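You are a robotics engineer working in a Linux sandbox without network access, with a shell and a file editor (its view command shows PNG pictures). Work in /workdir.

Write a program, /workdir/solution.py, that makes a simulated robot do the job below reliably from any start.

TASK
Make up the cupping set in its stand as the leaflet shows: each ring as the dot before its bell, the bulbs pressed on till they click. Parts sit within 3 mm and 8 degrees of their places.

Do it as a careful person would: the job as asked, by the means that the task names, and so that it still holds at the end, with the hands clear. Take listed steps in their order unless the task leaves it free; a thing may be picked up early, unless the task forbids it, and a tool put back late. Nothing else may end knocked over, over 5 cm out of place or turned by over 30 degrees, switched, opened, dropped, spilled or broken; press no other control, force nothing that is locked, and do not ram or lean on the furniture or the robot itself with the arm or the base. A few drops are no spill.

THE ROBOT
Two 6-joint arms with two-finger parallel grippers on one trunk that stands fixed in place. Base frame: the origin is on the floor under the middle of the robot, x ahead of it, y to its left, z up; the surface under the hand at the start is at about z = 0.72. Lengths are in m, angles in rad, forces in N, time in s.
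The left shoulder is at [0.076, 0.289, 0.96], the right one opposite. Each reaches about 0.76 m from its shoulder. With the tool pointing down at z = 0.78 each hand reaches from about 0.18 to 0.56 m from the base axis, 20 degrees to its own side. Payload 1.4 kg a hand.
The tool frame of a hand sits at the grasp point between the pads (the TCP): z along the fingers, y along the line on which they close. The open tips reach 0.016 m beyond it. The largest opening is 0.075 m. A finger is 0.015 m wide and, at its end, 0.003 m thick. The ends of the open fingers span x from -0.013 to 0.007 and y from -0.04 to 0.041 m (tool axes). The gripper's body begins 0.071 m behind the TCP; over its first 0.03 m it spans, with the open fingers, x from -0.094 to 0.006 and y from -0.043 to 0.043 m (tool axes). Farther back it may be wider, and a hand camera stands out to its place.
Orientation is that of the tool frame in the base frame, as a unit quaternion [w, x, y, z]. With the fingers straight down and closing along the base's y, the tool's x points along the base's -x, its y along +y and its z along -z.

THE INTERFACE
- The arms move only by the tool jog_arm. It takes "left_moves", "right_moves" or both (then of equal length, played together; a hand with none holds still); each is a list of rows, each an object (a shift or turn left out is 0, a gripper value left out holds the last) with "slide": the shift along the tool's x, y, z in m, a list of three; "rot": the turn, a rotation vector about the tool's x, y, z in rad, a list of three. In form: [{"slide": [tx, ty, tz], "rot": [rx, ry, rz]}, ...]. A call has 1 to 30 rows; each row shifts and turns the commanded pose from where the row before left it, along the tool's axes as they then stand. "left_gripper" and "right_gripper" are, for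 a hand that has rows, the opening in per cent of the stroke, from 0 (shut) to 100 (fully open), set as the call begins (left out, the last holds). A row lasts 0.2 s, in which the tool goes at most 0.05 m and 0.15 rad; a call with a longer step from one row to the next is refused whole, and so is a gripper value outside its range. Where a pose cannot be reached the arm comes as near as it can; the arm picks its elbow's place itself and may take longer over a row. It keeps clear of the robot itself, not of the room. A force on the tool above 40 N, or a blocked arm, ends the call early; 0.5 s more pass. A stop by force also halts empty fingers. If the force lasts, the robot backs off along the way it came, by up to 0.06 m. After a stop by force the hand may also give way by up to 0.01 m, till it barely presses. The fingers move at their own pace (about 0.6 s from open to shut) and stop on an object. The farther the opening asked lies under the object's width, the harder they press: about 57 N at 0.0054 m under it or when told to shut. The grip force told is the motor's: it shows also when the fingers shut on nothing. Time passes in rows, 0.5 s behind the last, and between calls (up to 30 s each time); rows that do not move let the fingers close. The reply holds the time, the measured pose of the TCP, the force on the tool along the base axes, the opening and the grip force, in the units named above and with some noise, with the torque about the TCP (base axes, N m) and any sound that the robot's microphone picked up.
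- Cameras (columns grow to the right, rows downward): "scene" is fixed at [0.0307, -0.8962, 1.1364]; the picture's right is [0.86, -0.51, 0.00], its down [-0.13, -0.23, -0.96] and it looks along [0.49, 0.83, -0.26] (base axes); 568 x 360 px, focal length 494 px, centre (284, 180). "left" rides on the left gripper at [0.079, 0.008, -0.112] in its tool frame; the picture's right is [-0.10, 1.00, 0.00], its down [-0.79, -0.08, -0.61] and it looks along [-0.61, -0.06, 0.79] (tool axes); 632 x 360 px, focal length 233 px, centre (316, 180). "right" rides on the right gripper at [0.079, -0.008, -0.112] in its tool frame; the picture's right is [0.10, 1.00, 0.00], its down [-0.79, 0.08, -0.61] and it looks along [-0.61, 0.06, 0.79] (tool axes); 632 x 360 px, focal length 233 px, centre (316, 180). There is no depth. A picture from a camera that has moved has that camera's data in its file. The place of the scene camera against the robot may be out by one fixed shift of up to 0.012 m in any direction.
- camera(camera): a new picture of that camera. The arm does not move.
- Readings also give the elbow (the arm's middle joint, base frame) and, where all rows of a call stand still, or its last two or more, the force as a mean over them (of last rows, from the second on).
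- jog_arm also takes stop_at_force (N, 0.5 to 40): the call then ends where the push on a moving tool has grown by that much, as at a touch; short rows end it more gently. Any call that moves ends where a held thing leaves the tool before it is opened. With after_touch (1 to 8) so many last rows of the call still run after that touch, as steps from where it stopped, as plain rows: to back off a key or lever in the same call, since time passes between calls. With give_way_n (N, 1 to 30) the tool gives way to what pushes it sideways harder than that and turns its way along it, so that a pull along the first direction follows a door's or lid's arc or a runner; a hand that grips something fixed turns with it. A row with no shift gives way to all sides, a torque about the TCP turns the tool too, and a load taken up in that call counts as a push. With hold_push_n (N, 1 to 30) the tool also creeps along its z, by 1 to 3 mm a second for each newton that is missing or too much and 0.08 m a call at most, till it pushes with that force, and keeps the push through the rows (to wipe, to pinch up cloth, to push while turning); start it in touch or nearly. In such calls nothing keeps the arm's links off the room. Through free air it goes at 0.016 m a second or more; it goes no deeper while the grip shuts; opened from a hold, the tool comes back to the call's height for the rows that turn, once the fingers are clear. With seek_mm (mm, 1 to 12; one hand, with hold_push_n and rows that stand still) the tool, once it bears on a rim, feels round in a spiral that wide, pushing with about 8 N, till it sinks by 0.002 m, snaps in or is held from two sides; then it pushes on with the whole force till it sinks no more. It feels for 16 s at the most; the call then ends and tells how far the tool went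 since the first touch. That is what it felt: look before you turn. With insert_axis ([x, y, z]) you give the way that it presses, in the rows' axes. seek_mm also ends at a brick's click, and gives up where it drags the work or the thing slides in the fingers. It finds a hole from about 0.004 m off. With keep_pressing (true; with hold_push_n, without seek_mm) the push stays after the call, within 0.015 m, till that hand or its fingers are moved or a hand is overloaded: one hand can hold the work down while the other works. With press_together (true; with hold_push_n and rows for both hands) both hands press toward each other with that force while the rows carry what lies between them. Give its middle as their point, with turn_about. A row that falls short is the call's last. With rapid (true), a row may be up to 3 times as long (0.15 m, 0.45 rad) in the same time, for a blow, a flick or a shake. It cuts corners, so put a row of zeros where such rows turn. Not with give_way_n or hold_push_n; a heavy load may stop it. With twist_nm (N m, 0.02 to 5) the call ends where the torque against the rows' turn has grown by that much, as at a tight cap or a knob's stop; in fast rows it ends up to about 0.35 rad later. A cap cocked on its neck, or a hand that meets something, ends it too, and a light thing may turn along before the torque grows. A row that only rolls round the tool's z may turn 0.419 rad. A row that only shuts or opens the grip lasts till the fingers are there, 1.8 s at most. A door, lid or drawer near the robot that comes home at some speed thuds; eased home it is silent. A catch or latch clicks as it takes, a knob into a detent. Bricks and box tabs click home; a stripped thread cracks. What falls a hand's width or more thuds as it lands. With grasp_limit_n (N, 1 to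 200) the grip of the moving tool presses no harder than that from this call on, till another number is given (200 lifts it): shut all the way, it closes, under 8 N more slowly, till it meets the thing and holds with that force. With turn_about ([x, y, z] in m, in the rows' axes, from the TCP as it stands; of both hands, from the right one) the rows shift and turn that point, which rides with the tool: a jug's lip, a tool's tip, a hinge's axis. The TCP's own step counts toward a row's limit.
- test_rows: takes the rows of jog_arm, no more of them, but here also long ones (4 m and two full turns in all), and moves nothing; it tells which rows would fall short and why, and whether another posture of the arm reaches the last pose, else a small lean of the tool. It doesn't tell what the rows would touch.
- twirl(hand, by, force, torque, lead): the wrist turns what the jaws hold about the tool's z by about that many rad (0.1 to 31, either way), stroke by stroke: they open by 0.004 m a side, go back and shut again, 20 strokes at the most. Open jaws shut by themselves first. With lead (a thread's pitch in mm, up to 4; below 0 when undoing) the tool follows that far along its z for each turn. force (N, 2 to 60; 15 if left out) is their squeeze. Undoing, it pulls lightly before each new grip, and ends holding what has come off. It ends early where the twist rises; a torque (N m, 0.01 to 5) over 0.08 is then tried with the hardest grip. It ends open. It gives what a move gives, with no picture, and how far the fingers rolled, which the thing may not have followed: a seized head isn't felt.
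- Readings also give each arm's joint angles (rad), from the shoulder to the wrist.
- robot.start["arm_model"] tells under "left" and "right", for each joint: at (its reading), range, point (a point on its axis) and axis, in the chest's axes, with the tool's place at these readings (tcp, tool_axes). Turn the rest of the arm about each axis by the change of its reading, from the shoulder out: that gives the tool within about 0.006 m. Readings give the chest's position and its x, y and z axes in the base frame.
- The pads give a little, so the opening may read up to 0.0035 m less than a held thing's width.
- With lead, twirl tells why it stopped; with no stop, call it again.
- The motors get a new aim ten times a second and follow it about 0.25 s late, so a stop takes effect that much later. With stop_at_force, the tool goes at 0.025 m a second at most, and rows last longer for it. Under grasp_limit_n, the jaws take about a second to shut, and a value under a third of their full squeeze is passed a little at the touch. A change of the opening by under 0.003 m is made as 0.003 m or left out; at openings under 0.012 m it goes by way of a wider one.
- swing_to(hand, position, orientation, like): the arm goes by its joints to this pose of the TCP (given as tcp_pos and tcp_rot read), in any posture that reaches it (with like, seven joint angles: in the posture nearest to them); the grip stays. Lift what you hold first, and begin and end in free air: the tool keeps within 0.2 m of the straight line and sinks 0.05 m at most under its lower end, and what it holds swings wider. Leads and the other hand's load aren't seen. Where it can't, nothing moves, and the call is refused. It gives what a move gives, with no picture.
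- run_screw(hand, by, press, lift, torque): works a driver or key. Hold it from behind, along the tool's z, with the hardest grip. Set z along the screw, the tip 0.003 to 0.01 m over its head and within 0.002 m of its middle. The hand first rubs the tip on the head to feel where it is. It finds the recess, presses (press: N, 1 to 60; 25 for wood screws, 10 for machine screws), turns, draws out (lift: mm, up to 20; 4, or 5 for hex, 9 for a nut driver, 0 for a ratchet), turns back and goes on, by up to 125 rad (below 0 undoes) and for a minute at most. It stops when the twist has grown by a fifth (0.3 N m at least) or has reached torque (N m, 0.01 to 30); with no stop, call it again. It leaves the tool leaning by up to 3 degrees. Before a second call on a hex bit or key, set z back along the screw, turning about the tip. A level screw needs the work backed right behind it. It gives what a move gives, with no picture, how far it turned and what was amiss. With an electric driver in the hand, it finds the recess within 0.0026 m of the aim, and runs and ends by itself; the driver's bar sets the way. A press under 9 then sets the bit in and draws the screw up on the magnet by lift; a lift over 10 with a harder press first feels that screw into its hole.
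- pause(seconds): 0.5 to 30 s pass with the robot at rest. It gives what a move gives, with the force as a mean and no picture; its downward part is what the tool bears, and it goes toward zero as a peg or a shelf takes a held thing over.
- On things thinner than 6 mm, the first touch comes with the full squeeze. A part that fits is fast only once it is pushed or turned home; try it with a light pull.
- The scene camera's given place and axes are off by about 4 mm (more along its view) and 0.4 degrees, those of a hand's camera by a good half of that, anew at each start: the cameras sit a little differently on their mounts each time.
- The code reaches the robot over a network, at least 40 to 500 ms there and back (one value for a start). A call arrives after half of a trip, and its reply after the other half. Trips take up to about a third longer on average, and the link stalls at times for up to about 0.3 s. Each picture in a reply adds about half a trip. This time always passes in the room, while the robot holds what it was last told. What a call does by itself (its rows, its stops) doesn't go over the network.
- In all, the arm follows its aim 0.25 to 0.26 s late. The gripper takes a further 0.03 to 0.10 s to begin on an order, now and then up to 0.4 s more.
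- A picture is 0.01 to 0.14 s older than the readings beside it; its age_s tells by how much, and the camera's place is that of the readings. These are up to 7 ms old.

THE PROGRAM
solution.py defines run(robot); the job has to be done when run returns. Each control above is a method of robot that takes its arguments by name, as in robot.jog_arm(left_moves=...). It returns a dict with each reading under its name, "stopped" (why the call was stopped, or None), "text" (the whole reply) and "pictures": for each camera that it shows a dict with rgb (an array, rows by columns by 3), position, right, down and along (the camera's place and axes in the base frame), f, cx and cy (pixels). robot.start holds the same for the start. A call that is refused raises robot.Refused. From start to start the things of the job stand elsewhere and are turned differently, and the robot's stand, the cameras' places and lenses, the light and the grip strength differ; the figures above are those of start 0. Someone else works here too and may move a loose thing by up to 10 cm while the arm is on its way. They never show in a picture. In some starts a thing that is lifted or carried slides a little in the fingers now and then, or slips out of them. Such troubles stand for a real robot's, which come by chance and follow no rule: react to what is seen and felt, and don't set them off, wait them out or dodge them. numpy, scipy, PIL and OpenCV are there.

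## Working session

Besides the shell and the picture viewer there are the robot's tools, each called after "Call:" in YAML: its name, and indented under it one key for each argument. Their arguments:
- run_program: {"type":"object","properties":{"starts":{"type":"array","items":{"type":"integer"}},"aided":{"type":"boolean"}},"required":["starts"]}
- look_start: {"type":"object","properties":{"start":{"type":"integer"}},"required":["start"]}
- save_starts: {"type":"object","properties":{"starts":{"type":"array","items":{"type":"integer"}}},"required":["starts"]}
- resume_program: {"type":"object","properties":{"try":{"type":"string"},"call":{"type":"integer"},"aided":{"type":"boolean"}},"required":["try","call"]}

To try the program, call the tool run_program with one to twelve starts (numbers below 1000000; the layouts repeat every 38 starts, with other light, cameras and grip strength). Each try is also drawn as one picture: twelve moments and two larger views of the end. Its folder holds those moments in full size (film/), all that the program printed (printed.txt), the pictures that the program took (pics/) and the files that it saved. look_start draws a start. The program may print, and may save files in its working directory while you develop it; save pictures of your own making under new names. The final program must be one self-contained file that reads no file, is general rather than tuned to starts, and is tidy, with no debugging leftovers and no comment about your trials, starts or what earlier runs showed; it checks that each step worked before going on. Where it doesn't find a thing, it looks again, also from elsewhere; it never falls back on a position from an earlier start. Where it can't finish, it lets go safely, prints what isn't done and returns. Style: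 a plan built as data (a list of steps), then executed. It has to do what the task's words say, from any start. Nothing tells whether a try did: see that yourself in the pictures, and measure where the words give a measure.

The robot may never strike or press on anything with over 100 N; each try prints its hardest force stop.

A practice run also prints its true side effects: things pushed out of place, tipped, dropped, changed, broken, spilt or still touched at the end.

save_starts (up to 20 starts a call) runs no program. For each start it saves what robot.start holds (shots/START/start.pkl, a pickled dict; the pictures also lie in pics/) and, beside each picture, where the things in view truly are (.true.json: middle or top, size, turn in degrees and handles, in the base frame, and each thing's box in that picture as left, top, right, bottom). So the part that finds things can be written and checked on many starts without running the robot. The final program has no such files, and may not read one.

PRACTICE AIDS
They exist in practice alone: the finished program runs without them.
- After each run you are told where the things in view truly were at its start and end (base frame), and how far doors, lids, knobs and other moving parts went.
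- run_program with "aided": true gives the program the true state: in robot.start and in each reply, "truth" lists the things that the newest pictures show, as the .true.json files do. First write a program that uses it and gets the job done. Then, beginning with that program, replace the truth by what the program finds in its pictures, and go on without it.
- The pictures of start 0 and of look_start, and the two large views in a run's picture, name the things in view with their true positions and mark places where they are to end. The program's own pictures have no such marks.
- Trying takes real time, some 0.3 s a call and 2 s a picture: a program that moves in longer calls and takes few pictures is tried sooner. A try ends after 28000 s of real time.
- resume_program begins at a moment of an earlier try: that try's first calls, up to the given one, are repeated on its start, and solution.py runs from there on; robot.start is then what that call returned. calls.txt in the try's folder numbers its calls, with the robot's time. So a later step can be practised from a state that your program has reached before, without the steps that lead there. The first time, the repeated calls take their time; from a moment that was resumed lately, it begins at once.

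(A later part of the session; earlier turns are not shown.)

```bash
cd /workdir && cat src/a_geom.py src/b_pic.py src/c_parts.py
```

```text
"""Makes up the cupping set in its stand: oil bottle, mushroom, bells, rings and bulbs, as the leaflet shows.

The hands' cameras find the stand and the parts. Every picture that shows the stand also tells where the hand truly is.
The job is written down as a list of steps (make_plan) and then worked through (execute). Each step is checked by touch
and by sight, and after a setback the robot looks at everything anew.
"""
import contextlib
import copy
import functools
import itertools
from dataclasses import dataclass

import cv2
import numpy as np
from scipy.optimize import linear_sum_assignment
from scipy.spatial.transform import Rotation

# ---------------------------------------------------------------- poses

UP = np.array([0.0, 0.0, 1.0])
DOWN = np.diag([-1.0, 1.0, -1.0])  # tool axes with the fingers straight down
DEG = np.pi / 180


def turn(axis, angle):
    """Rotation matrices about axis 0, 1 or 2, for one angle or an array of them."""
    c, s = np.cos(angle), np.sin(angle)
    i, j = (axis + 1) % 3, (axis + 2) % 3
    R = np.zeros(np.shape(angle) + (3, 3))
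    R[..., axis, axis] = 1
    R[..., i, i] = R[..., j, j] = c
    R[..., j, i], R[..., i, j] = s, -s
    return R


def pose(R=np.eye(3), p=(0, 0, 0)):
    T = np.zeros(np.broadcast_shapes(np.shape(R)[:-2], np.shape(p)[:-1]) + (4, 4))
    T[..., :3, :3], T[..., :3, 3], T[..., 3, 3] = R, p, 1
    return T


def shifted(T, shift):
    return pose(T[..., :3, :3], T[..., :3, 3] + shift)


def inv(T):
    return np.linalg.inv(T)


def from_twist(v):
    return pose(Rotation.from_rotvec(v[3:]).as_matrix(), v[:3])


def to_twist(T):
    return np.r_[T[:3, 3], Rotation.from_matrix(T[:3, :3]).as_rotvec()]


def carry(T, points):
    return points @ np.swapaxes(T[..., :3, :3], -1, -2) + T[..., None, :3, 3]


def in_frame(T, points):
    return (points - T[:3, 3]) @ T[:3, :3]


def norm(v):
    return np.linalg.norm(v, axis=-1)


def unit(v):
    return v / (norm(v)[..., None] + 1e-12)


def angle_between(a, b):
    return np.arccos(np.clip(np.sum(unit(a) * unit(b), -1), -1, 1))


def tool_pose(p, heading, tilt):
    """Fingers leaning from straight down towards `heading` by `tilt`, closing on a level line."""
    return pose(turn(2, heading) @ turn(1, -tilt) @ DOWN, p)


def moved(P, pivot, change):
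    """The pose shifted, and turned about the pivot, along the axes that it is given in."""
    R = Rotation.from_rotvec(change[3:]).as_matrix()
    return pose(R @ P[:3, :3], R @ (P[:3, 3] - pivot) + pivot + change[:3])


def difference(goal, T):
    return np.r_[goal[:3, 3] - T[:3, 3], to_twist(goal @ inv(T))[3:]]


# ---------------------------------------------------------------- the arm's chain
# Angles are counted from the posture with a square elbow and the fingers down. The chain starts
# on the first joint's axis at the height of the shoulder.

JOINT_AXES = (2, 1, 1, 1, 0, 2)
LINKS = np.array([(0, 0, 0), (.02, 0, 0), (0, 0, .264), (.245, 0, .06), (0, 0, -.0739), (0, 0, 0)])
FLANGE = pose(DOWN, (-.044, 0, -.1664))
LOW = np.array([-2.5, -1.535, -1.535, -3.106, -1.53, -2.059])
HIGH = np.array([2.5, 2.059, 1.483, -.035, 1.53, 2.059])
STIFFNESS = np.array([80, 75, 80, 12, 12, 12])  # N m per rad
MASSES = ((1.3, (0, 0, .13)), (1.0, (.12, 0, .05)), (.45, (0, 0, -.04)), (.4, (0, 0, 0)), (.7, (0, 0, -.06)))


def chain(q):
    """The frames of the six joints and of the tool."""
    frames, T = [], np.eye(4)
    for j, axis in enumerate(JOINT_AXES):
        T = T @ pose(turn(axis, q[..., j]), LINKS[j])
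        frames.append(T)
    return frames + [T @ FLANGE]


def forward(q):
    return chain(q)[-1]


def jacobian(q):
    """The tool's shift and turn per joint angle, in the chain's base axes."""
    frames = chain(q)
    axes = np.array([F[:3, a] for F, a in zip(frames, JOINT_AXES)])
    levers = frames[-1][:3, 3] - np.array([F[:3, 3] for F in frames[:6]])
    return np.hstack([np.cross(axes, levers), axes]).T


def backward(T):
    """Joint angles with the elbow up for tool poses; NaN where out of reach."""
    R = T[..., :3, :3]
    wrist = T[..., :3, 3] - .044 * R[..., 0] - .1664 * R[..., 2]
    swing = np.arctan2(wrist[..., 1], wrist[..., 0])
    Q = turn(2, -swing) @ R @ DOWN
    pitch = np.arctan2(Q[..., 0, 2], Q[..., 2, 2])
    x = norm(wrist[..., :2]) + .0739 * np.sin(pitch) - .02
    z = wrist[..., 2] + .0739 * np.cos(pitch)
    upper, fore = .264, np.hypot(.245, .06)
    c = (x * x + z * z - upper ** 2 - fore ** 2) / (2 * upper * fore)
    elbow = np.where(abs(c) < 1, np.arccos(np.clip(c, -1, 1)), np.nan)
    shoulder = np.arctan2(x, z) - np.arctan2(fore * np.sin(elbow), upper + fore * c)
    elbow = elbow - np.arctan2(.245, .06)
    return np.stack([swing, shoulder, elbow, pitch - shoulder - elbow,
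                     -np.arcsin(np.clip(Q[..., 1, 2], -1, 1)), np.arctan2(Q[..., 1, 0], Q[..., 1, 1])], -1)


def weight_torques(q):
    frames = chain(q)
    torques = np.zeros(q.shape)
    for k, (mass, centre) in enumerate(MASSES, 1):
        at = frames[k][..., :3, :3] @ np.array(centre, float) + frames[k][..., :3, 3]
        for j in range(1, k + 1):
            moment = np.cross(at - frames[j][..., :3, 3], -9.81 * mass * UP)
            torques[..., j] += np.sum(moment * frames[j][..., :3, JOINT_AXES[j]], -1)
    return torques


# ---------------------------------------------------------------- the stand and its board
# The world frame has its origin on the floor under the stand's place on the board, x towards its back row.
# The board is fixed. The stand may slide, so it has a pose of its own.

TABLE_Z, BOARD_Z, STAND_Z = .720, .728, .752
STAND = (-.068, .068, -.135, .135)
BOARD = (-.150, .160, -.250, .250)
PEGS = (-.123, -.101, -.225, .225)  # a row of low pegs on the board
SEAT_X, DOT_X, DOT_RADIUS, SEAT_DEPTH = -.022, -.059, .005, .007
SEAT_Y = (.108, .047, -.021, -.096)
BELL_RADII = (.015, .019, .023, .027)
BOTTLE_HOLE, MUSHROOM_HOLE = (.044, .070, .0168), (.044, -.060, .0068)


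def inside(box, p, margin=0.0):
    return ((p[..., 0] > box[0] - margin) & (p[..., 0] < box[1] + margin)
            & (p[..., 1] > box[2] - margin) & (p[..., 1] < box[3] + margin))


def ground(p, stand):
    return np.where(inside(STAND, in_frame(stand, p)), STAND_Z, np.where(inside(BOARD, p), BOARD_Z, TABLE_Z))


def box_distance(box, top, p):
    gaps = np.stack([np.maximum(box[0] - p[..., 0], p[..., 0] - box[1]),
                     np.maximum(box[2] - p[..., 1], p[..., 1] - box[3]), p[..., 2] - top], -1)
    return norm(np.maximum(gaps, 0)) + np.minimum(gaps.max(-1), 0)


def circle(count):
    t = (np.arange(count) + .5) * 2 * np.pi / count
    return np.c_[np.cos(t), np.sin(t), 0 * t]


def landmark_edges():
    """Points on the edges of the stand and the board, with their outward direction and kind."""
    points, outward, kinds = [], [], []

    def add(p, out, kind):
        points.append(p)
        outward.append(np.broadcast_to(out, p.shape))
        kinds.extend([kind] * len(p))

    for (x0, x1, y0, y1), z, kind, step in ((STAND, STAND_Z, "stand", .006), (BOARD, BOARD_Z, "board", .008)):
        corners = np.array([(x0, y0, z), (x1, y0, z), (x1, y1, z), (x0, y1, z)])
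        for a, b in zip(corners, np.roll(corners, -1, 0)):
            share = np.linspace(0, 1, int(norm(b - a) / step))[1:-1, None]
            add(a + share * (b - a), np.cross(unit(b - a), UP), kind)
    for y, radius in zip(SEAT_Y, BELL_RADII):
        add((SEAT_X, y, STAND_Z) + (radius + .0003) * circle(30), circle(30), "hole")
        add((DOT_X, y, STAND_Z) + DOT_RADIUS * circle(12), circle(12), "dot")
    for x, y, radius in (BOTTLE_HOLE, MUSHROOM_HOLE):
        add((x, y, STAND_Z) + radius * circle(24), circle(24), "hole")
    return np.vstack(points), np.vstack(outward), np.array(kinds)


EDGE_POINTS, EDGE_OUTWARD, EDGE_KINDS = landmark_edges()


# ---------------------------------------------------------------- pictures

class View:
    """A picture of a hand's camera, with the poses of the camera and the stand and the pixels that the hand hides."""

    def __init__(self, picture, camera, stand):
        self.rgb = cv2.GaussianBlur(picture["rgb"].astype(np.float32), (0, 0), .6)
        self.f, self.centre = picture["f"], np.array([picture["cx"], picture["cy"]])
        self.size = np.array(self.rgb.shape[1::-1])
        self.camera, self.stand = camera, stand
        self.hidden = np.zeros(self.rgb.shape[:2], np.uint8)
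        self.maps = {}
        self.blur = .0004  # how far an outline as a whole may be off in it

    def project(self, points, camera=None):
        camera = self.camera if camera is None else camera
        c = (points - camera[:3, 3]) @ camera[:3, :3]
        return c[..., :2] / np.maximum(c[..., 2:], 1e-3) * self.f + self.centre

    def sample(self, image, pixels):
        flat = np.clip(pixels.reshape(-1, 2) - .5, -10, 5000).astype(np.float32)
        padded = np.resize(flat, (len(flat) // 1000 + 1, 1000, 2))
        values = cv2.remap(image, padded, None, cv2.INTER_LINEAR, borderMode=cv2.BORDER_REPLICATE)
        return values.reshape(-1, *image.shape[2:])[:len(flat)].reshape(pixels.shape[:-1] + image.shape[2:])

    def open_at(self, pixels, hidden=None):
        within = np.all((pixels > 3) & (pixels < self.size - 3), -1)
        index = np.clip(pixels, 0, self.size - 1).astype(int)
        return within & ((self.hidden if hidden is None else hidden)[index[..., 1], index[..., 0]] == 0)

    def paint(self, mask, points, margin):
        """Marks the convex outline of the points, grown by `margin` pixels."""
        ahead = (points - self.camera[:3, 3]) @ self.camera[:3, 2] > .01
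        if ahead.sum() > 2:
            hull = cv2.convexHull(np.clip(self.project(points[ahead]), -3000, 3000).astype(np.int32))
            cv2.fillConvexPoly(mask, hull, 1)
            cv2.polylines(mask, [hull], True, 1, 2 * margin + 1)

    def behind_stand(self, points):
        points = in_frame(self.stand, points)
        ray = in_frame(self.stand, self.camera[:3, 3]) - points
        share = (STAND_Z - points[..., 2:]) / ray[..., 2:]
        blocked = inside(STAND, points + share * ray, .001) | inside(STAND, points + share / 2 * ray)
        return blocked & (share[..., 0] > 0)

    def across(self, points, along, out, camera):
        """Where edge points show, and the directions in the picture that cross the edge outwards."""
        pixels = self.project(points, camera)
        normals = unit(self.project(points + 1e-4 * along, camera) - pixels)[:, ::-1] * (1, -1)
        outward = np.sum((self.project(points + 1e-4 * out, camera) - pixels) * normals, 1)
        return pixels, normals * np.where(outward < 0, -1, 1)[:, None]

    def profiles(self, image, pixels, normals, reach):
        """Values across edges, from inside to outside, in steps of half a pixel."""
        steps = np.arange(-reach - 1, reach + 1.01, .5)
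        across = pixels[:, None] + steps[:, None] * normals[:, None]
        along = (normals[:, ::-1] * (1, -1))[:, None]
        return sum(self.sample(image, across + k * along) for k in (-1, 0, 1)) / 3


def strongest(response, reach, least):
    """Where each row of edge responses peaks, in pixels from its middle, and whether it does."""
    steps = np.linspace(-reach, reach, response.shape[1])
    best = np.clip(np.argmax(response * np.exp(-.3 * (steps / reach) ** 2), 1), 1, len(steps) - 2)
    a, b, c = (response[np.arange(len(best)), best + k] for k in (-1, 0, 1))
    return steps[best] + .25 * (a - c) / np.minimum(a - 2 * b + c, -1e-6), (b >= a) & (b >= c) & (b > least)


def robust_fit(misses, start, information, scale, rounds=3):
    """Gauss-Newton fit of small changes to edge misses in pixels, with a prior at zero.

    Returns the changes, the misses left and the information that the edges alone give."""
    x = np.array(start, float)
    for _ in range(rounds):
        r = misses(x)
        J = np.array([misses(x + 1e-5 * e) - r for e in np.eye(len(x))]).T / 1e-5
        weights = 1 / (1 + (r / scale) ** 2) ** 2 / max(scale, .7) ** 2
        H = J.T @ (J * weights[:, None])
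        x = x - np.linalg.solve(H + information, J.T @ (weights * r) + information @ x)
    return x, misses(x), H


@dataclass
class Sighting:
    camera: np.ndarray
    stand: np.ndarray
    information: np.ndarray  # on the camera's pose, from the edges alone
    fitting: int  # edge points
    in_sight: int

    def good(self):
        return self.fitting > max(25, .5 * self.in_sight)


def track_stand(view, camera, spread, reaches, hidden=None, stand=None, slide=1e-6):
    """Fits the poses of the camera and the stand to the edges of the stand and the board.

    `spread` is the covariance of `camera`, and the stand may be some `slide` metres off its pose."""
    view = copy.copy(view)
    view.camera, view.stand = camera, view.stand if stand is None else stand
    prior = np.diag(np.r_[np.zeros(6), np.array([slide, slide, 8 * slide]) ** -2])
    prior[:6, :6] = inv(spread)
    on_board = EDGE_KINDS[:, None] == "board"

    def stand_for(x):
        return view.stand @ pose(turn(2, x[8]), (x[6], x[7], 0))

    def points_for(x):
        return np.where(on_board, EDGE_POINTS, carry(stand_for(x), EDGE_POINTS))

    x, H, fitting, chosen = np.zeros(9), np.zeros((9, 9)), 0, []
    outward = np.where(on_board, EDGE_OUTWARD, EDGE_OUTWARD @ view.stand[:3, :3].T)
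    facing = np.sum(unit(camera[:3, 3] - points_for(x)) * outward, 1)
    usable = ~((EDGE_KINDS == "hole") & (facing > -.15)) & ~(view.behind_stand(EDGE_POINTS) & on_board[:, 0])
    for reach in reaches:
        now = camera @ from_twist(x[:6])
        chosen = np.flatnonzero(usable & view.open_at(view.project(points_for(x), now), hidden))
        if len(chosen) < 12:
            return Sighting(camera, view.stand, np.zeros((6, 6)), 0, len(chosen))
        pixels, normals = view.across(points_for(x)[chosen], np.cross(UP, outward[chosen]), outward[chosen], now)
        values = view.profiles(view.rgb, pixels, normals, reach)
        step = (values[:, 4:] - values[:, :-4]) / (values.mean(1, keepdims=True) + 15)
        light, kind = step.mean(2), EDGE_KINDS[chosen, None]
        response = np.select([kind == "dot", kind == "hole", (kind == "board") | (facing[chosen, None] > .1)],
                             [1.5 * norm(step - light[..., None]), light, -light], step[..., 2])
        offsets, found = strongest(response, reach, .06)
        which, normals, seen = chosen[found], normals[found], (pixels + offsets[:, None] * normals)[found]
        x, left, H = robust_fit(
            lambda v: np.sum((view.project(points_for(v)[which], camera @ from_twist(v[:6])) - seen) * normals, 1),
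            x, prior, reach / 3)
        fitting = int(np.sum(abs(left) < .8))
    return Sighting(camera @ from_twist(x[:6]), stand_for(x), H[:6, :6], fitting, len(chosen))


def wood_scores(view, camera, points, cell):
    """For a level grid of points, how much each looks like the stand's middle: wood with a pale rim all round."""
    pixels = view.project(points, camera)
    seen = view.open_at(pixels).astype(np.float32)
    rgb = view.sample(view.rgb, pixels) + 10
    warmth = np.log(rgb[..., 0] / rgb[..., 2]) * seen

    def mean(x, y, depth, width):
        size, shift = (int(width / cell), int(depth / cell)), (-round(x / cell), -round(y / cell))
        share = np.roll(cv2.blur(seen, size), shift, (0, 1))
        return np.where(share > .25, np.roll(cv2.blur(warmth, size), shift, (0, 1)) / (share + 1e-6), np.nan)

    wood = np.stack([mean(x, y, .06, .09) for x in (-.034, .034) for y in (-.088, 0, .088)])
    rim = np.stack([mean(-.1, 0, .03, .26), mean(.1, 0, .03, .26), mean(0, -.16, .13, .03), mean(0, .16, .13, .03)])
    contrast = np.nan_to_num(wood[:, None] - rim[None], nan=0)
    return np.minimum(contrast, .7).mean((0, 1)) + .3 * contrast.min((0, 1))


def stand_candidates(view, centre, yaws, nods):
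    """Likely poses of the camera against the stand, the best first. The stand is looked for around `centre`."""
    cell, found = .006, []
    grid = np.stack(np.meshgrid(np.arange(-.3, .3, cell), np.arange(-.5, .5, cell), [0], indexing="ij"), -1)[:, :, 0]
    for yaw, nod in itertools.product(yaws, nods):
        camera = view.camera @ pose(turn(0, nod))
        points = grid @ turn(2, yaw).T + (*centre, STAND_Z - .006)
        scores = wood_scores(view, camera, points, cell)
        best = np.unravel_index(np.argmax(scores), scores.shape)
        found.append((scores[best], inv(pose(turn(2, yaw), points[best] * (1, 1, 0))) @ camera))
    return [camera for _, camera in sorted(found, key=lambda f: -f[0])[:8]]


# ---------------------------------------------------------------- the parts
# Every part is a body of revolution. Its frame sits in the middle of its foot, with z along its axis.

@dataclass
class Grip:
    """Where the fingers may take a part, in mm, and by how many degrees they close off square to its axis."""
    height: float
    radius: float
    cost: float = 0
    skew: float = 0
    firm: bool = True  # enough to fit it to its place, and not only to shift it on the ground


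@dataclass(eq=False)
class Shape:
    name: str
    look: str
    pieces: list  # convex pieces, each a list of (height, radius) in mm
    grips: list
    squeeze: float  # N
    give: float = .004  # by how much the opening may read less than its width
    bore: float = 0.0  # radius of a hole right through it
    blank: tuple = ()  # ranges of height that don't have its look

    def __post_init__(self):
        self.pieces = [np.array(p, float) / 1000 for p in self.pieces]
        self.skins = [(p[:, None, 1:] * circle(40) + p[:, None, :1] * UP).reshape(-1, 3) for p in self.pieces]
        self.skin = np.vstack(self.skins)
        self.profile = np.vstack(self.pieces)
        self.height, self.radius = self.profile.max(0)
        solid = np.zeros((600, 400), np.uint8)  # half millimetres, from 0.1 m under the foot
        for p in self.pieces:
            corners = np.vstack([(p[0, 0], 0), p, (p[-1, 0], 0)])[:, ::-1] * 2000 + (0, 200)
            cv2.fillPoly(solid, [corners.round().astype(np.int32)], 1)
        outer, inner = (cv2.distanceTransform(m, cv2.DIST_L2, 5) for m in (1 - solid, solid))
        self.distances = (outer - np.maximum(inner - 1, 0)) / 2000

    def distance(self, P, points):
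        local = in_frame(P, points)
        rows = np.clip(local[..., 2] * 2000 + 200.5, 0, 599).astype(int)
        return self.distances[rows, np.minimum(np.hypot(local[..., 0], local[..., 1]) * 2000 + .5, 399).astype(int)]

    def balls(self):
        z = np.arange(.002, self.height, .006)
        return z[:, None] * UP, np.interp(z, *self.profile[np.argsort(self.profile[:, 0], kind="stable")].T)


def bell(name, radius):
    r = radius * 1000
    dome = [(22 + 20 * np.sin(a), 7.7 + (r - 7.7) * np.cos(a)) for a in np.arange(0, 91, 15) * DEG]
    return Shape(name + " bell", "glass", [[(0, r)] + dome, [(40, 7.7), (51, 7.7)], [(51, 6), (62, 6)]],
                 [Grip(15, r), Grip(52, 7.7, 1, firm=False)], 35, blank=((.0015, .006),))


def ring(colour):
    return Shape(colour + " ring", colour, [[(0, 12.3), (10, 12.3)]], [Grip(5, 12.3), Grip(6.7, 12.3, .9)], 5, bore=.0083)


BOTTLE = Shape("oil bottle", "brown", [[(0, 14), (2.5, 16), (57, 16), (63, 13), (68, 9)], [(68, 10.7), (86, 10.7)]],
               [Grip(77, 10.7), Grip(48, 16)], 35, blank=((.012, .050), (.067, .1)))
MUSHROOM = Shape("mushroom", "jade", [[(0, 6.5), (34, 6.5)], [(33, 10), (36, 17), (39, 18.8), (44, 16.6), (48, 11), (50, 4)]],
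                 [Grip(39, 18.8)] + [Grip(39, 17.7, 2, skew, firm=False) for skew in (-20, 20)], 50)
BULB = Shape("bulb", "pink", [[(0, 10.5), (15, 10.5)],
                              [(29 - 18 * np.cos(a), 18 * np.sin(a)) for a in np.arange(30, 181, 15) * DEG]],
             [Grip(29, 18)] + [Grip(23.5, 23.5, 2, skew, firm=False) for skew in (-90, 90)], 20, give=.012)
BELLS = [bell(name, r) for name, r in zip(("tiny", "small", "medium", "large"), BELL_RADII)]
RINGS = [ring(colour) for colour in ("yellow", "green", "blue", "purple")]


@dataclass(eq=False)
class Place:
    """Where a part's foot is to go: on the ground, or `depth` into or onto something on the stand, in its frame."""
    pose: np.ndarray
    depth: float = 0.0
    hole: bool = False


@dataclass(eq=False)
class Part:
    shape: Shape
    pose: np.ndarray = None  # None while it is lost
    place: Place = None  # None while it is loose
    clicked: bool = False

    def middle(self):
        return self.pose[:3, 3] + self.pose[:3, 2] * self.shape.height / 2
```

```bash
cd /workdir && cat src/c_sight.py
```

```text
# ---------------------------------------------------------------- seeing the parts

# Colours as log(red / green), log(green / blue) and log(brightness), each against the board's.
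PALETTE = {
    "pale": [(0, 0, 0), (.02, .03, -.4), (0, -.03, -.15), (-.07, -.08, .25), (-.03, -.06, .1), (.03, .04, -1)],
    "mat": [(-.13, .04, -.15), (-.17, .08, -.7), (-.07, .03, -.3)],
    "wood": [(.18, .2, -.1), (.23, .3, -.6), (.1, .14, 0), (.07, .22, .1)],
    "dark": [(-.02, -.08, -1.9)],
    "glass": [(-.09, -.06, -.3), (-.16, -.04, -.4), (-.08, -.06, -.7)],
    "pink": [(.33, -.13, -.2), (.37, -.07, -.8), (.2, -.14, .05)],
    "brown": [(.36, .27, -1.3), (.2, .1, -1.6), (.45, .4, -1.2)],
    "jade": [(-.35, .18, -.35), (-.29, .2, -1.1)],
    "yellow": [(.05, .6, -.2), (.12, .95, -.7), (.05, .55, -1), (-.05, .4, 0), (.12, .7, -1.6)],
    "green": [(-.5, .33, -.8), (-.7, .55, -1.2), (-.42, .33, -1.5)],
    "blue": [(-.42, -.52, -.7), (-.3, -.35, -1.2)],
    "purple": [(.25, -.62, -.8), (.12, -.38, -1.2)],
}
ALIKE = {"jade": ["green"], "green": ["jade"], "brown": ["dark"]}
COLOUR_LOW, COLOUR_STEP, COLOUR_CELLS = np.array([-.8, -.8, -2.2]), np.array([.012, .012, .1]), (120, 150, 28)
LEAFLET_FOOT, LEAFLET_FACE = np.array([.172, 0, TABLE_Z]), unit(np.array([-.28, 0, .125]))


def level_grid(box, step, z=0.0):
    x, y = np.meshgrid(np.arange(box[0], box[1], step), np.arange(box[2], box[3], step), indexing="ij")
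    return np.stack([x, y, 0 * x + z], -1)


def board_colour(view):
    points = level_grid(BOARD, .01, BOARD_Z).reshape(-1, 3)
    pixels = view.project(points)
    colours = view.sample(view.rgb, pixels)
    usable = view.open_at(pixels) & ~inside(STAND, in_frame(view.stand, points), .005) & ~view.behind_stand(points)
    usable &= colours.max(1) < 251
    return np.median(colours[usable], 0) if usable.sum() > 150 else None


def colour_tables():
    """For each look and each cell of colours: 1 where it clearly is this look, -1 where it clearly isn't."""
    cells = np.stack(np.meshgrid(*(np.arange(n) for n in COLOUR_CELLS), indexing="ij"), -1).reshape(-1, 3)
    colours = (COLOUR_LOW + cells * COLOUR_STEP).astype(np.float32)
    distances = {look: np.minimum.reduce([norm((colours - np.float32(c)) * np.float32((1, 1, .2))) for c in samples])
                 for look, samples in PALETTE.items()}
    tables = {}
    for look in PALETTE:
        own = [look] + ALIKE.get(look, [])
        near = np.minimum.reduce([distances[n] for n in own])
        far = np.minimum.reduce([d for n, d in distances.items() if n not in own])
        tables[look] = np.clip(2.5 * (far - near) / (far + near + .02), -1, 1)
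    return tables


COLOUR_TABLES = colour_tables()


def colour_features(rgb, white):
    logs = np.log(rgb + 5) - np.log(white + 5)
    return np.stack([logs[..., 0] - logs[..., 1], logs[..., 1] - logs[..., 2], logs.mean(-1)], -1)


def sort_colours(view, white):
    """Gives the view its pixels' colour cells, and the pictures in which glass shows."""
    cells = np.round((colour_features(view.rgb, np.float32(white)) - COLOUR_LOW) / COLOUR_STEP).astype(int)
    view.cells = np.ravel_multi_index(np.moveaxis(cells, -1, 0), COLOUR_CELLS, mode="clip").astype(np.int32)
    view.blueness = np.log(view.rgb + 10) @ np.float32((-1.6, 0, .6))
    # Glass before wood looks pale, so pale counts as glass where nothing pale is behind.
    pale, wood = np.zeros((2,) + view.hidden.shape, np.uint8)
    view.paint(pale, level_grid(BOARD, .0099, BOARD_Z).reshape(-1, 3), 3)
    view.paint(pale, level_grid((0, .3, -.4, .4), .02).reshape(-1, 3)[:, [0, 1, 0]] * (.447, 1, 1) + LEAFLET_FOOT, 3)
    view.paint(wood, carry(view.stand, level_grid((-.064, .065, -.132, .133), .008, STAND_Z).reshape(-1, 3)), 0)
    glass = evidence(view, "glass")
    view.maps["glass"] = np.where(pale > wood, glass, np.maximum(glass, np.minimum(evidence(view, "pale"), .5)))


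def evidence(view, look):
    if look not in view.maps:
        view.maps[look] = COLOUR_TABLES[look][view.cells]
    return view.maps[look]


def outline(shape, view, P):
    """Points on the outline of a part in a view, their pixels and the directions that cross it outwards."""
    def hull(skin):
        points = carry(P, skin)
        pixels = view.project(points)
        order = cv2.convexHull(pixels.astype(np.float32), returnPoints=False)[:, 0]
        return np.c_[skin[:, 2], points, pixels][np.r_[order, order[0]]]

    def along(corners):
        way = np.r_[0, np.cumsum(norm(np.diff(corners[:, 4:], axis=0)))]
        count = int(np.clip(way[-1] / 3, 12, 80))
        at = ((np.arange(count) + .5) * way[-1] / count + np.array([[0], [-1], [1]])) % way[-1]
        here, before, after = np.stack([np.interp(at, way, c) for c in corners.T], -1)
        return np.c_[here, unit(after[:, 4:] - before[:, 4:])[:, ::-1] * (1, -1)]

    def outside(corners, edge):
        normals = unit(np.diff(corners[:, 4:], axis=0))[:, ::-1] * (1, -1)
        return (edge[:, 4:6] @ normals.T - np.sum(corners[1:, 4:] * normals, 1)).max(1)

    hulls, edges = [hull(skin) for skin in shape.skins], []
    for corners in hulls:
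        edge = along(corners)
        for other in hulls:
            edge = edge if other is corners else edge[outside(other, edge) > 1.5]
        edges.append(edge)
    if shape.bore:
        mouths = [hull(shape.bore * circle(40) + z * UP) for z in (0, shape.height)]
        for corners, other in (mouths, mouths[::-1]):
            edge = along(corners)
            edges.append(edge[outside(other, edge) < -1.5] * (1, 1, 1, 1, 1, 1, -1, -1))
    edge = np.vstack(edges)
    for low, high in shape.blank:
        edge = edge[(edge[:, 0] < low) | (edge[:, 0] > high)]
    return edge[:, 1:4], edge[:, 4:6], edge[:, 6:]


def scale_at(view, point):
    """Pixels per metre at this point; 0 if it is out of sight."""
    depth = (point - view.camera[:3, 3]) @ view.camera[:3, 2]
    return view.f / depth if depth > .05 and np.all(abs(view.project(point) - view.centre) < view.size / 2) else 0


def contrasts(shape, view, P, shifts, hidden=None):
    """For shifts of a part: the sum over its outline of how much it looks like an edge, and the share in sight."""
    points, _, normals = outline(shape, view, P)
    pixels = view.project(points + shifts[:, None])
    across = normals * scale_at(view, P[:3, 3] + P[:3, 2] * shape.height / 2) * .001
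    seen = view.open_at(pixels, hidden) & ~view.behind_stand(points + .002 * UP)
    inner, outer = (5, 1.5) if shape.look == "glass" else (2, 2.5)
    inner, outer = pixels - inner * across, pixels + outer * across
    look = evidence(view, shape.look)
    values = (view.sample(look, inner) - view.sample(look, outer)) / 2
    if shape.look == "glass":
        values = values / 2 + np.clip(view.sample(view.blueness, inner) - view.sample(view.blueness, outer), -.3, .3) / .6
    return (values * seen).mean(1), seen.mean(1)


def edge_offsets(shape, view, pixels, normals, reach, scale):
    """How far outside the predicted outline the part's edge shows, in pixels, and where it does."""
    if shape.look == "glass":
        half = int(np.clip(round(.004 * scale), 2, 12))
        values = view.profiles(view.blueness, pixels, normals, reach + half / 2 - 1)
        sums = np.cumsum(np.pad(values, ((0, 0), (1, 0))), 1)
        boxes = (sums[:, half:] - sums[:, :-half]) / half
        return strongest(boxes[:, :-half - 1] - boxes[:, half + 1:], reach, .06)
    values = view.profiles(evidence(view, shape.look), pixels, normals, reach)
    offsets, found = strongest(values[:, :-4] - values[:, 4:], reach, .35)
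    values = view.profiles(view.rgb, pixels + offsets[:, None] * normals, normals, 2)
    change = unit(values[:, -2] - values[:, 3])[:, None]
    finer, sharp = strongest(np.sum((values[:, 5:-1] - values[:, 1:-5]) * change, 2), 1.5, 10)
    return offsets + finer * sharp, found


# Heights on a bell, and how far inside its outline the glass there begins to look blue.
GLASS_INSETS = np.array([(1, 6, 13, 19, 25, 40, 43, 57, 60), (.2, 2.9, 2.6, 1.9, 1.5, 1.2, .2, .2, .9)]) / 1000


def edge_equations(shape, view, P, reach, hidden):
    """Normal equations for the shift and turn of a part about its middle, from one view; and the edge counts."""
    middle = P[:3, 3] + P[:3, 2] * shape.height / 2
    scale = scale_at(view, middle)
    if not scale:
        return np.zeros((6, 6)), np.zeros(6), np.zeros(2)
    points, pixels, normals = outline(shape, view, P)
    seen = view.open_at(pixels, hidden) & ~view.behind_stand(points + .002 * UP)
    if seen.sum() < 6:
        return np.zeros((6, 6)), np.zeros(6), np.zeros(2)
    points, pixels, normals = points[seen], pixels[seen], normals[seen]
    insets = np.interp(in_frame(P, points)[:, 2:], *GLASS_INSETS) * scale * (shape.look == "glass")
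    offsets, found = edge_offsets(shape, view, pixels - insets * normals, normals, max(2, round(reach * scale)), scale)
    slopes = np.sum((view.project(points[:, None] + 1e-5 * np.eye(3)) - pixels[:, None]) * normals[:, None], 2) / 1e-5
    J = np.hstack([slopes, np.cross(points - middle, slopes), normals])
    spread = max(reach / 2.5, .001 if shape.look == "glass" else .0005) * scale + .3
    weights = found / (1 + (offsets / spread) ** 2) ** 2 / spread ** 2 / 2
    H, b = J.T @ (J * weights[:, None]), J.T @ (weights * offsets)
    gain = H[:6, 6:] @ inv(H[6:, 6:] + np.eye(2) / (view.blur * scale) ** 2)
    counts = np.sum(found & (abs(offsets) < spread)), len(offsets)
    return H[:6, :6] - gain @ H[6:, :6], b[:6] - gain @ b[6:], np.array(counts)


def lowest_gap(shape, P, stand):
    """The point of a part that is nearest to the ground, and its height over it."""
    points = carry(P, shape.skin)
    gaps = points[:, 2] - ground(points, stand)
    return points[np.argmin(gaps)], gaps.min()


def fit_part(shape, start, sights, information, reaches, resting=False):
    """Fits a part's pose to its outline in (view, hidden) pairs.

    `information` tells how well the shift and turn about its middle are known at `start`. Returns the
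    pose, the information on it, the number of edge points that fit and the number in sight."""
    P, total = start, np.zeros(6)
    for reach in reaches:
        middle = P[:3, 3] + P[:3, 2] * shape.height / 2
        H, b, counts = (sum(x) for x in zip(*[edge_equations(shape, v, P, reach, hidden) for v, hidden in sights]))
        if resting:
            point, gap = lowest_gap(shape, P, sights[-1][0].stand)
            J, weight = np.r_[UP, np.cross(point - middle, UP)], 1 / (.0005 ** 2 + gap ** 2)
            H, b = H + weight * np.outer(J, J), b - weight * J * gap
        change = np.linalg.solve(H + information, b - information @ total)
        P, total = moved(P, middle, change), total + change
    return P, H + information, *counts


def loose(shift, angle):
    return np.diag(np.repeat([shift, angle], 3) ** -2.0)


def resting_pose(shape, middle, R, stand):
    P = pose(R, middle - R[:, 2] * shape.height / 2)
    under = carry(P, shape.skin)
    return shifted(P, UP * (ground(middle, stand) - under[:, 2].min()))


def level_around(spots, radius, stand):
    """Whether the ground is flat within this radius: no edge, peg or hole."""
    around = spots[..., None, :] + radius * circle(12)
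    heights = ground(around, stand)
    return (np.ptp(heights, axis=-1) == 0) & np.all((heights < STAND_Z) & ~inside(PEGS, around), -1)


def fit_resting(shape, start, sights, reaches=(.008, .006, .005, .004, .003, .003, .002, .0015)):
    """The pose of a part on the ground and how well it matches. It leans only if that matches clearly better."""
    def fitted(start, information, resting):
        P, _, fitting, in_sight = fit_part(shape, start, sights, information, reaches, resting)
        return P, match(shape, P, sights, fitting, in_sight)

    stand = sights[-1][0].stand
    P, score = fitted(start, loose(.01, .3), True)
    if shape.bore and P[2, 2] < 0:
        P = P @ pose(turn(0, np.pi), UP * shape.height)
    tilt = angle_between(P[:3, 2], UP)
    if tilt > 50 * DEG:
        return P, score
    middle = carry(start if start[2, 2] > .99 else P, UP[None] * shape.height / 2)[0]
    upright = fitted(resting_pose(shape, middle, np.eye(3), stand), np.diag([1e4, 1e4, 1e10, 1e7, 1e7, 1e7]), False)
    margin = .2 if tilt < 5 * DEG or level_around(middle, shape.radius + .004, stand) else .04
    return (P, score) if score > upright[1] + margin else upright


CLEAR = .2  # the least match that counts as seeing a part
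SEARCHED = (-.33, .17, -.42, .345)
SPOT_HEIGHTS = {"glass": (.016, .028), "pink": (.022,), "brown": (.005, .016, .058), "jade": (.016, .04)}
LYING = [turn(2, yaw) @ turn(1, tilt) for tilt in (75 * DEG, 100 * DEG) for yaw in np.arange(0, 360, 30) * DEG]
LEANING = [turn(2, yaw) @ turn(1, tilt) for tilt in (30 * DEG, 90 * DEG) for yaw in np.arange(0, 360, 60) * DEG]


def spots(look, views, box, heights, count):
    """Places at which most views show this look, the clearest first."""
    cell = .004
    points = level_grid(box, cell)
    points[..., 2] = ground(points, views[-1].stand)
    points = points + np.multiply.outer(heights, UP)[:, None, None]
    total, weight = np.zeros(points.shape[:-1]), np.full(points.shape[:-1], .7)
    for view in views:
        pixels = view.project(points)
        seen = view.open_at(pixels) & ~view.behind_stand(points)
        total += seen * view.sample(evidence(view, look), pixels)
        weight += seen
    scores = np.array([cv2.blur(np.maximum(layer + .3, 0), (5, 5)) for layer in total / weight]).max(0)
    found = []
    for _ in range(count):
        best = np.unravel_index(np.argmax(scores), scores.shape)
        if scores[best] < .15:
            break
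        found.append(points[0][best] - heights[0] * UP)
        scores[norm(points[0][..., :2] - found[-1][:2]) < .03] = 0
    return found


def best_views(views, point, count):
    useful = [v for v in views if scale_at(v, point) and v.open_at(v.project(point))]
    return sorted(useful, key=lambda v: norm(v.camera[:3, 3] - point))[:count]


def likeliest_poses(shape, spot, views, count=3):
    """Resting poses near the spot that match the views best."""
    stand = views[-1].stand
    shifts = level_grid((-.015, .016, -.015, .016), .003).reshape(-1, 3)
    shifts[:, 2] = ground(spot + shifts, stand) - ground(spot, stand)
    tried = []
    for R in [np.eye(3)] + (LEANING if shape.bore else LYING):
        P = resting_pose(shape, spot, R, stand)
        values, shares = (sum(x) for x in zip(*[contrasts(shape, v, P, shifts) for v in views]))
        scores = values / (shares + .5)
        tried.append((scores.max() + .05 * (R[2, 2] == 1), shifted(P, shifts[np.argmax(scores)])))
    return [P for _, P in sorted(tried, key=lambda t: -t[0])[:count]]


def clarity(shape, P, sights):
    """How clearly a part shows at this pose: 1 at best, 0 for not at all; and in how many views."""
    values, shares = (sum(x)[0] for x in zip(*[contrasts(shape, v, P, np.zeros((1, 3)), hidden) for v, hidden in sights]))
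    return values / (shares + .3), shares


def match(shape, P, sights, fitting, in_sight):
    return (clarity(shape, P, sights)[0] + fitting / (in_sight + 5)) / 2


def masked(view, part, parts):
    """The view, with the pixels that the hand or other parts hide of this part."""
    hidden = view.hidden.copy()
    eye = view.camera[:3, 3]
    for other in parts:
        if other is not part and other.pose is not None:
            if other.shape.look == part.shape.look or norm(other.middle() - eye) < norm(part.middle() - eye):
                for skin in other.shape.skins:
                    view.paint(hidden, carry(other.pose, skin), 2)
    return view, hidden


def find_parts(lost, known, views, earlier=(), box=SEARCHED):
    """Gives poses to those of the lost parts that the views show clearly, where they were `earlier` or elsewhere."""
    finds = []
    for part in earlier:
        sights = [masked(v, part, known) for v in best_views(views, part.middle(), 5)]
        if sights:
            P, score = fit_resting(part.shape, part.pose, sights)
            finds.append((score, Part(part.shape, P)))
    for look in {part.shape.look for part in lost}:
        shapes = {part.shape for part in lost if part.shape.look == look}
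        count = sum(part.shape.look == look for part in lost + known) + 2
        for spot in spots(look, views, box, SPOT_HEIGHTS.get(look, (.006,)), count):
            near = best_views(views, spot + .01 * UP, 5)
            for shape in shapes if near else ():
                sights = [masked(v, Part(shape, pose(p=spot)), known) for v in near]
                for start in likeliest_poses(shape, spot, near):
                    P, score = fit_resting(shape, start, sights)
                    finds.append((score, Part(shape, P)))
    taken = list(known)
    for score, find in sorted(finds, key=lambda f: -f[0]):
        part = next((p for p in lost if p.shape is find.shape and p.pose is None), None)
        if part and score > CLEAR and all(o.shape.distance(o.pose, find.middle()) > .005 and
                                          find.shape.distance(find.pose, o.middle()) > .005 for o in taken):
            part.pose = find.pose
            note("found", part, score)
            taken.append(part)
```

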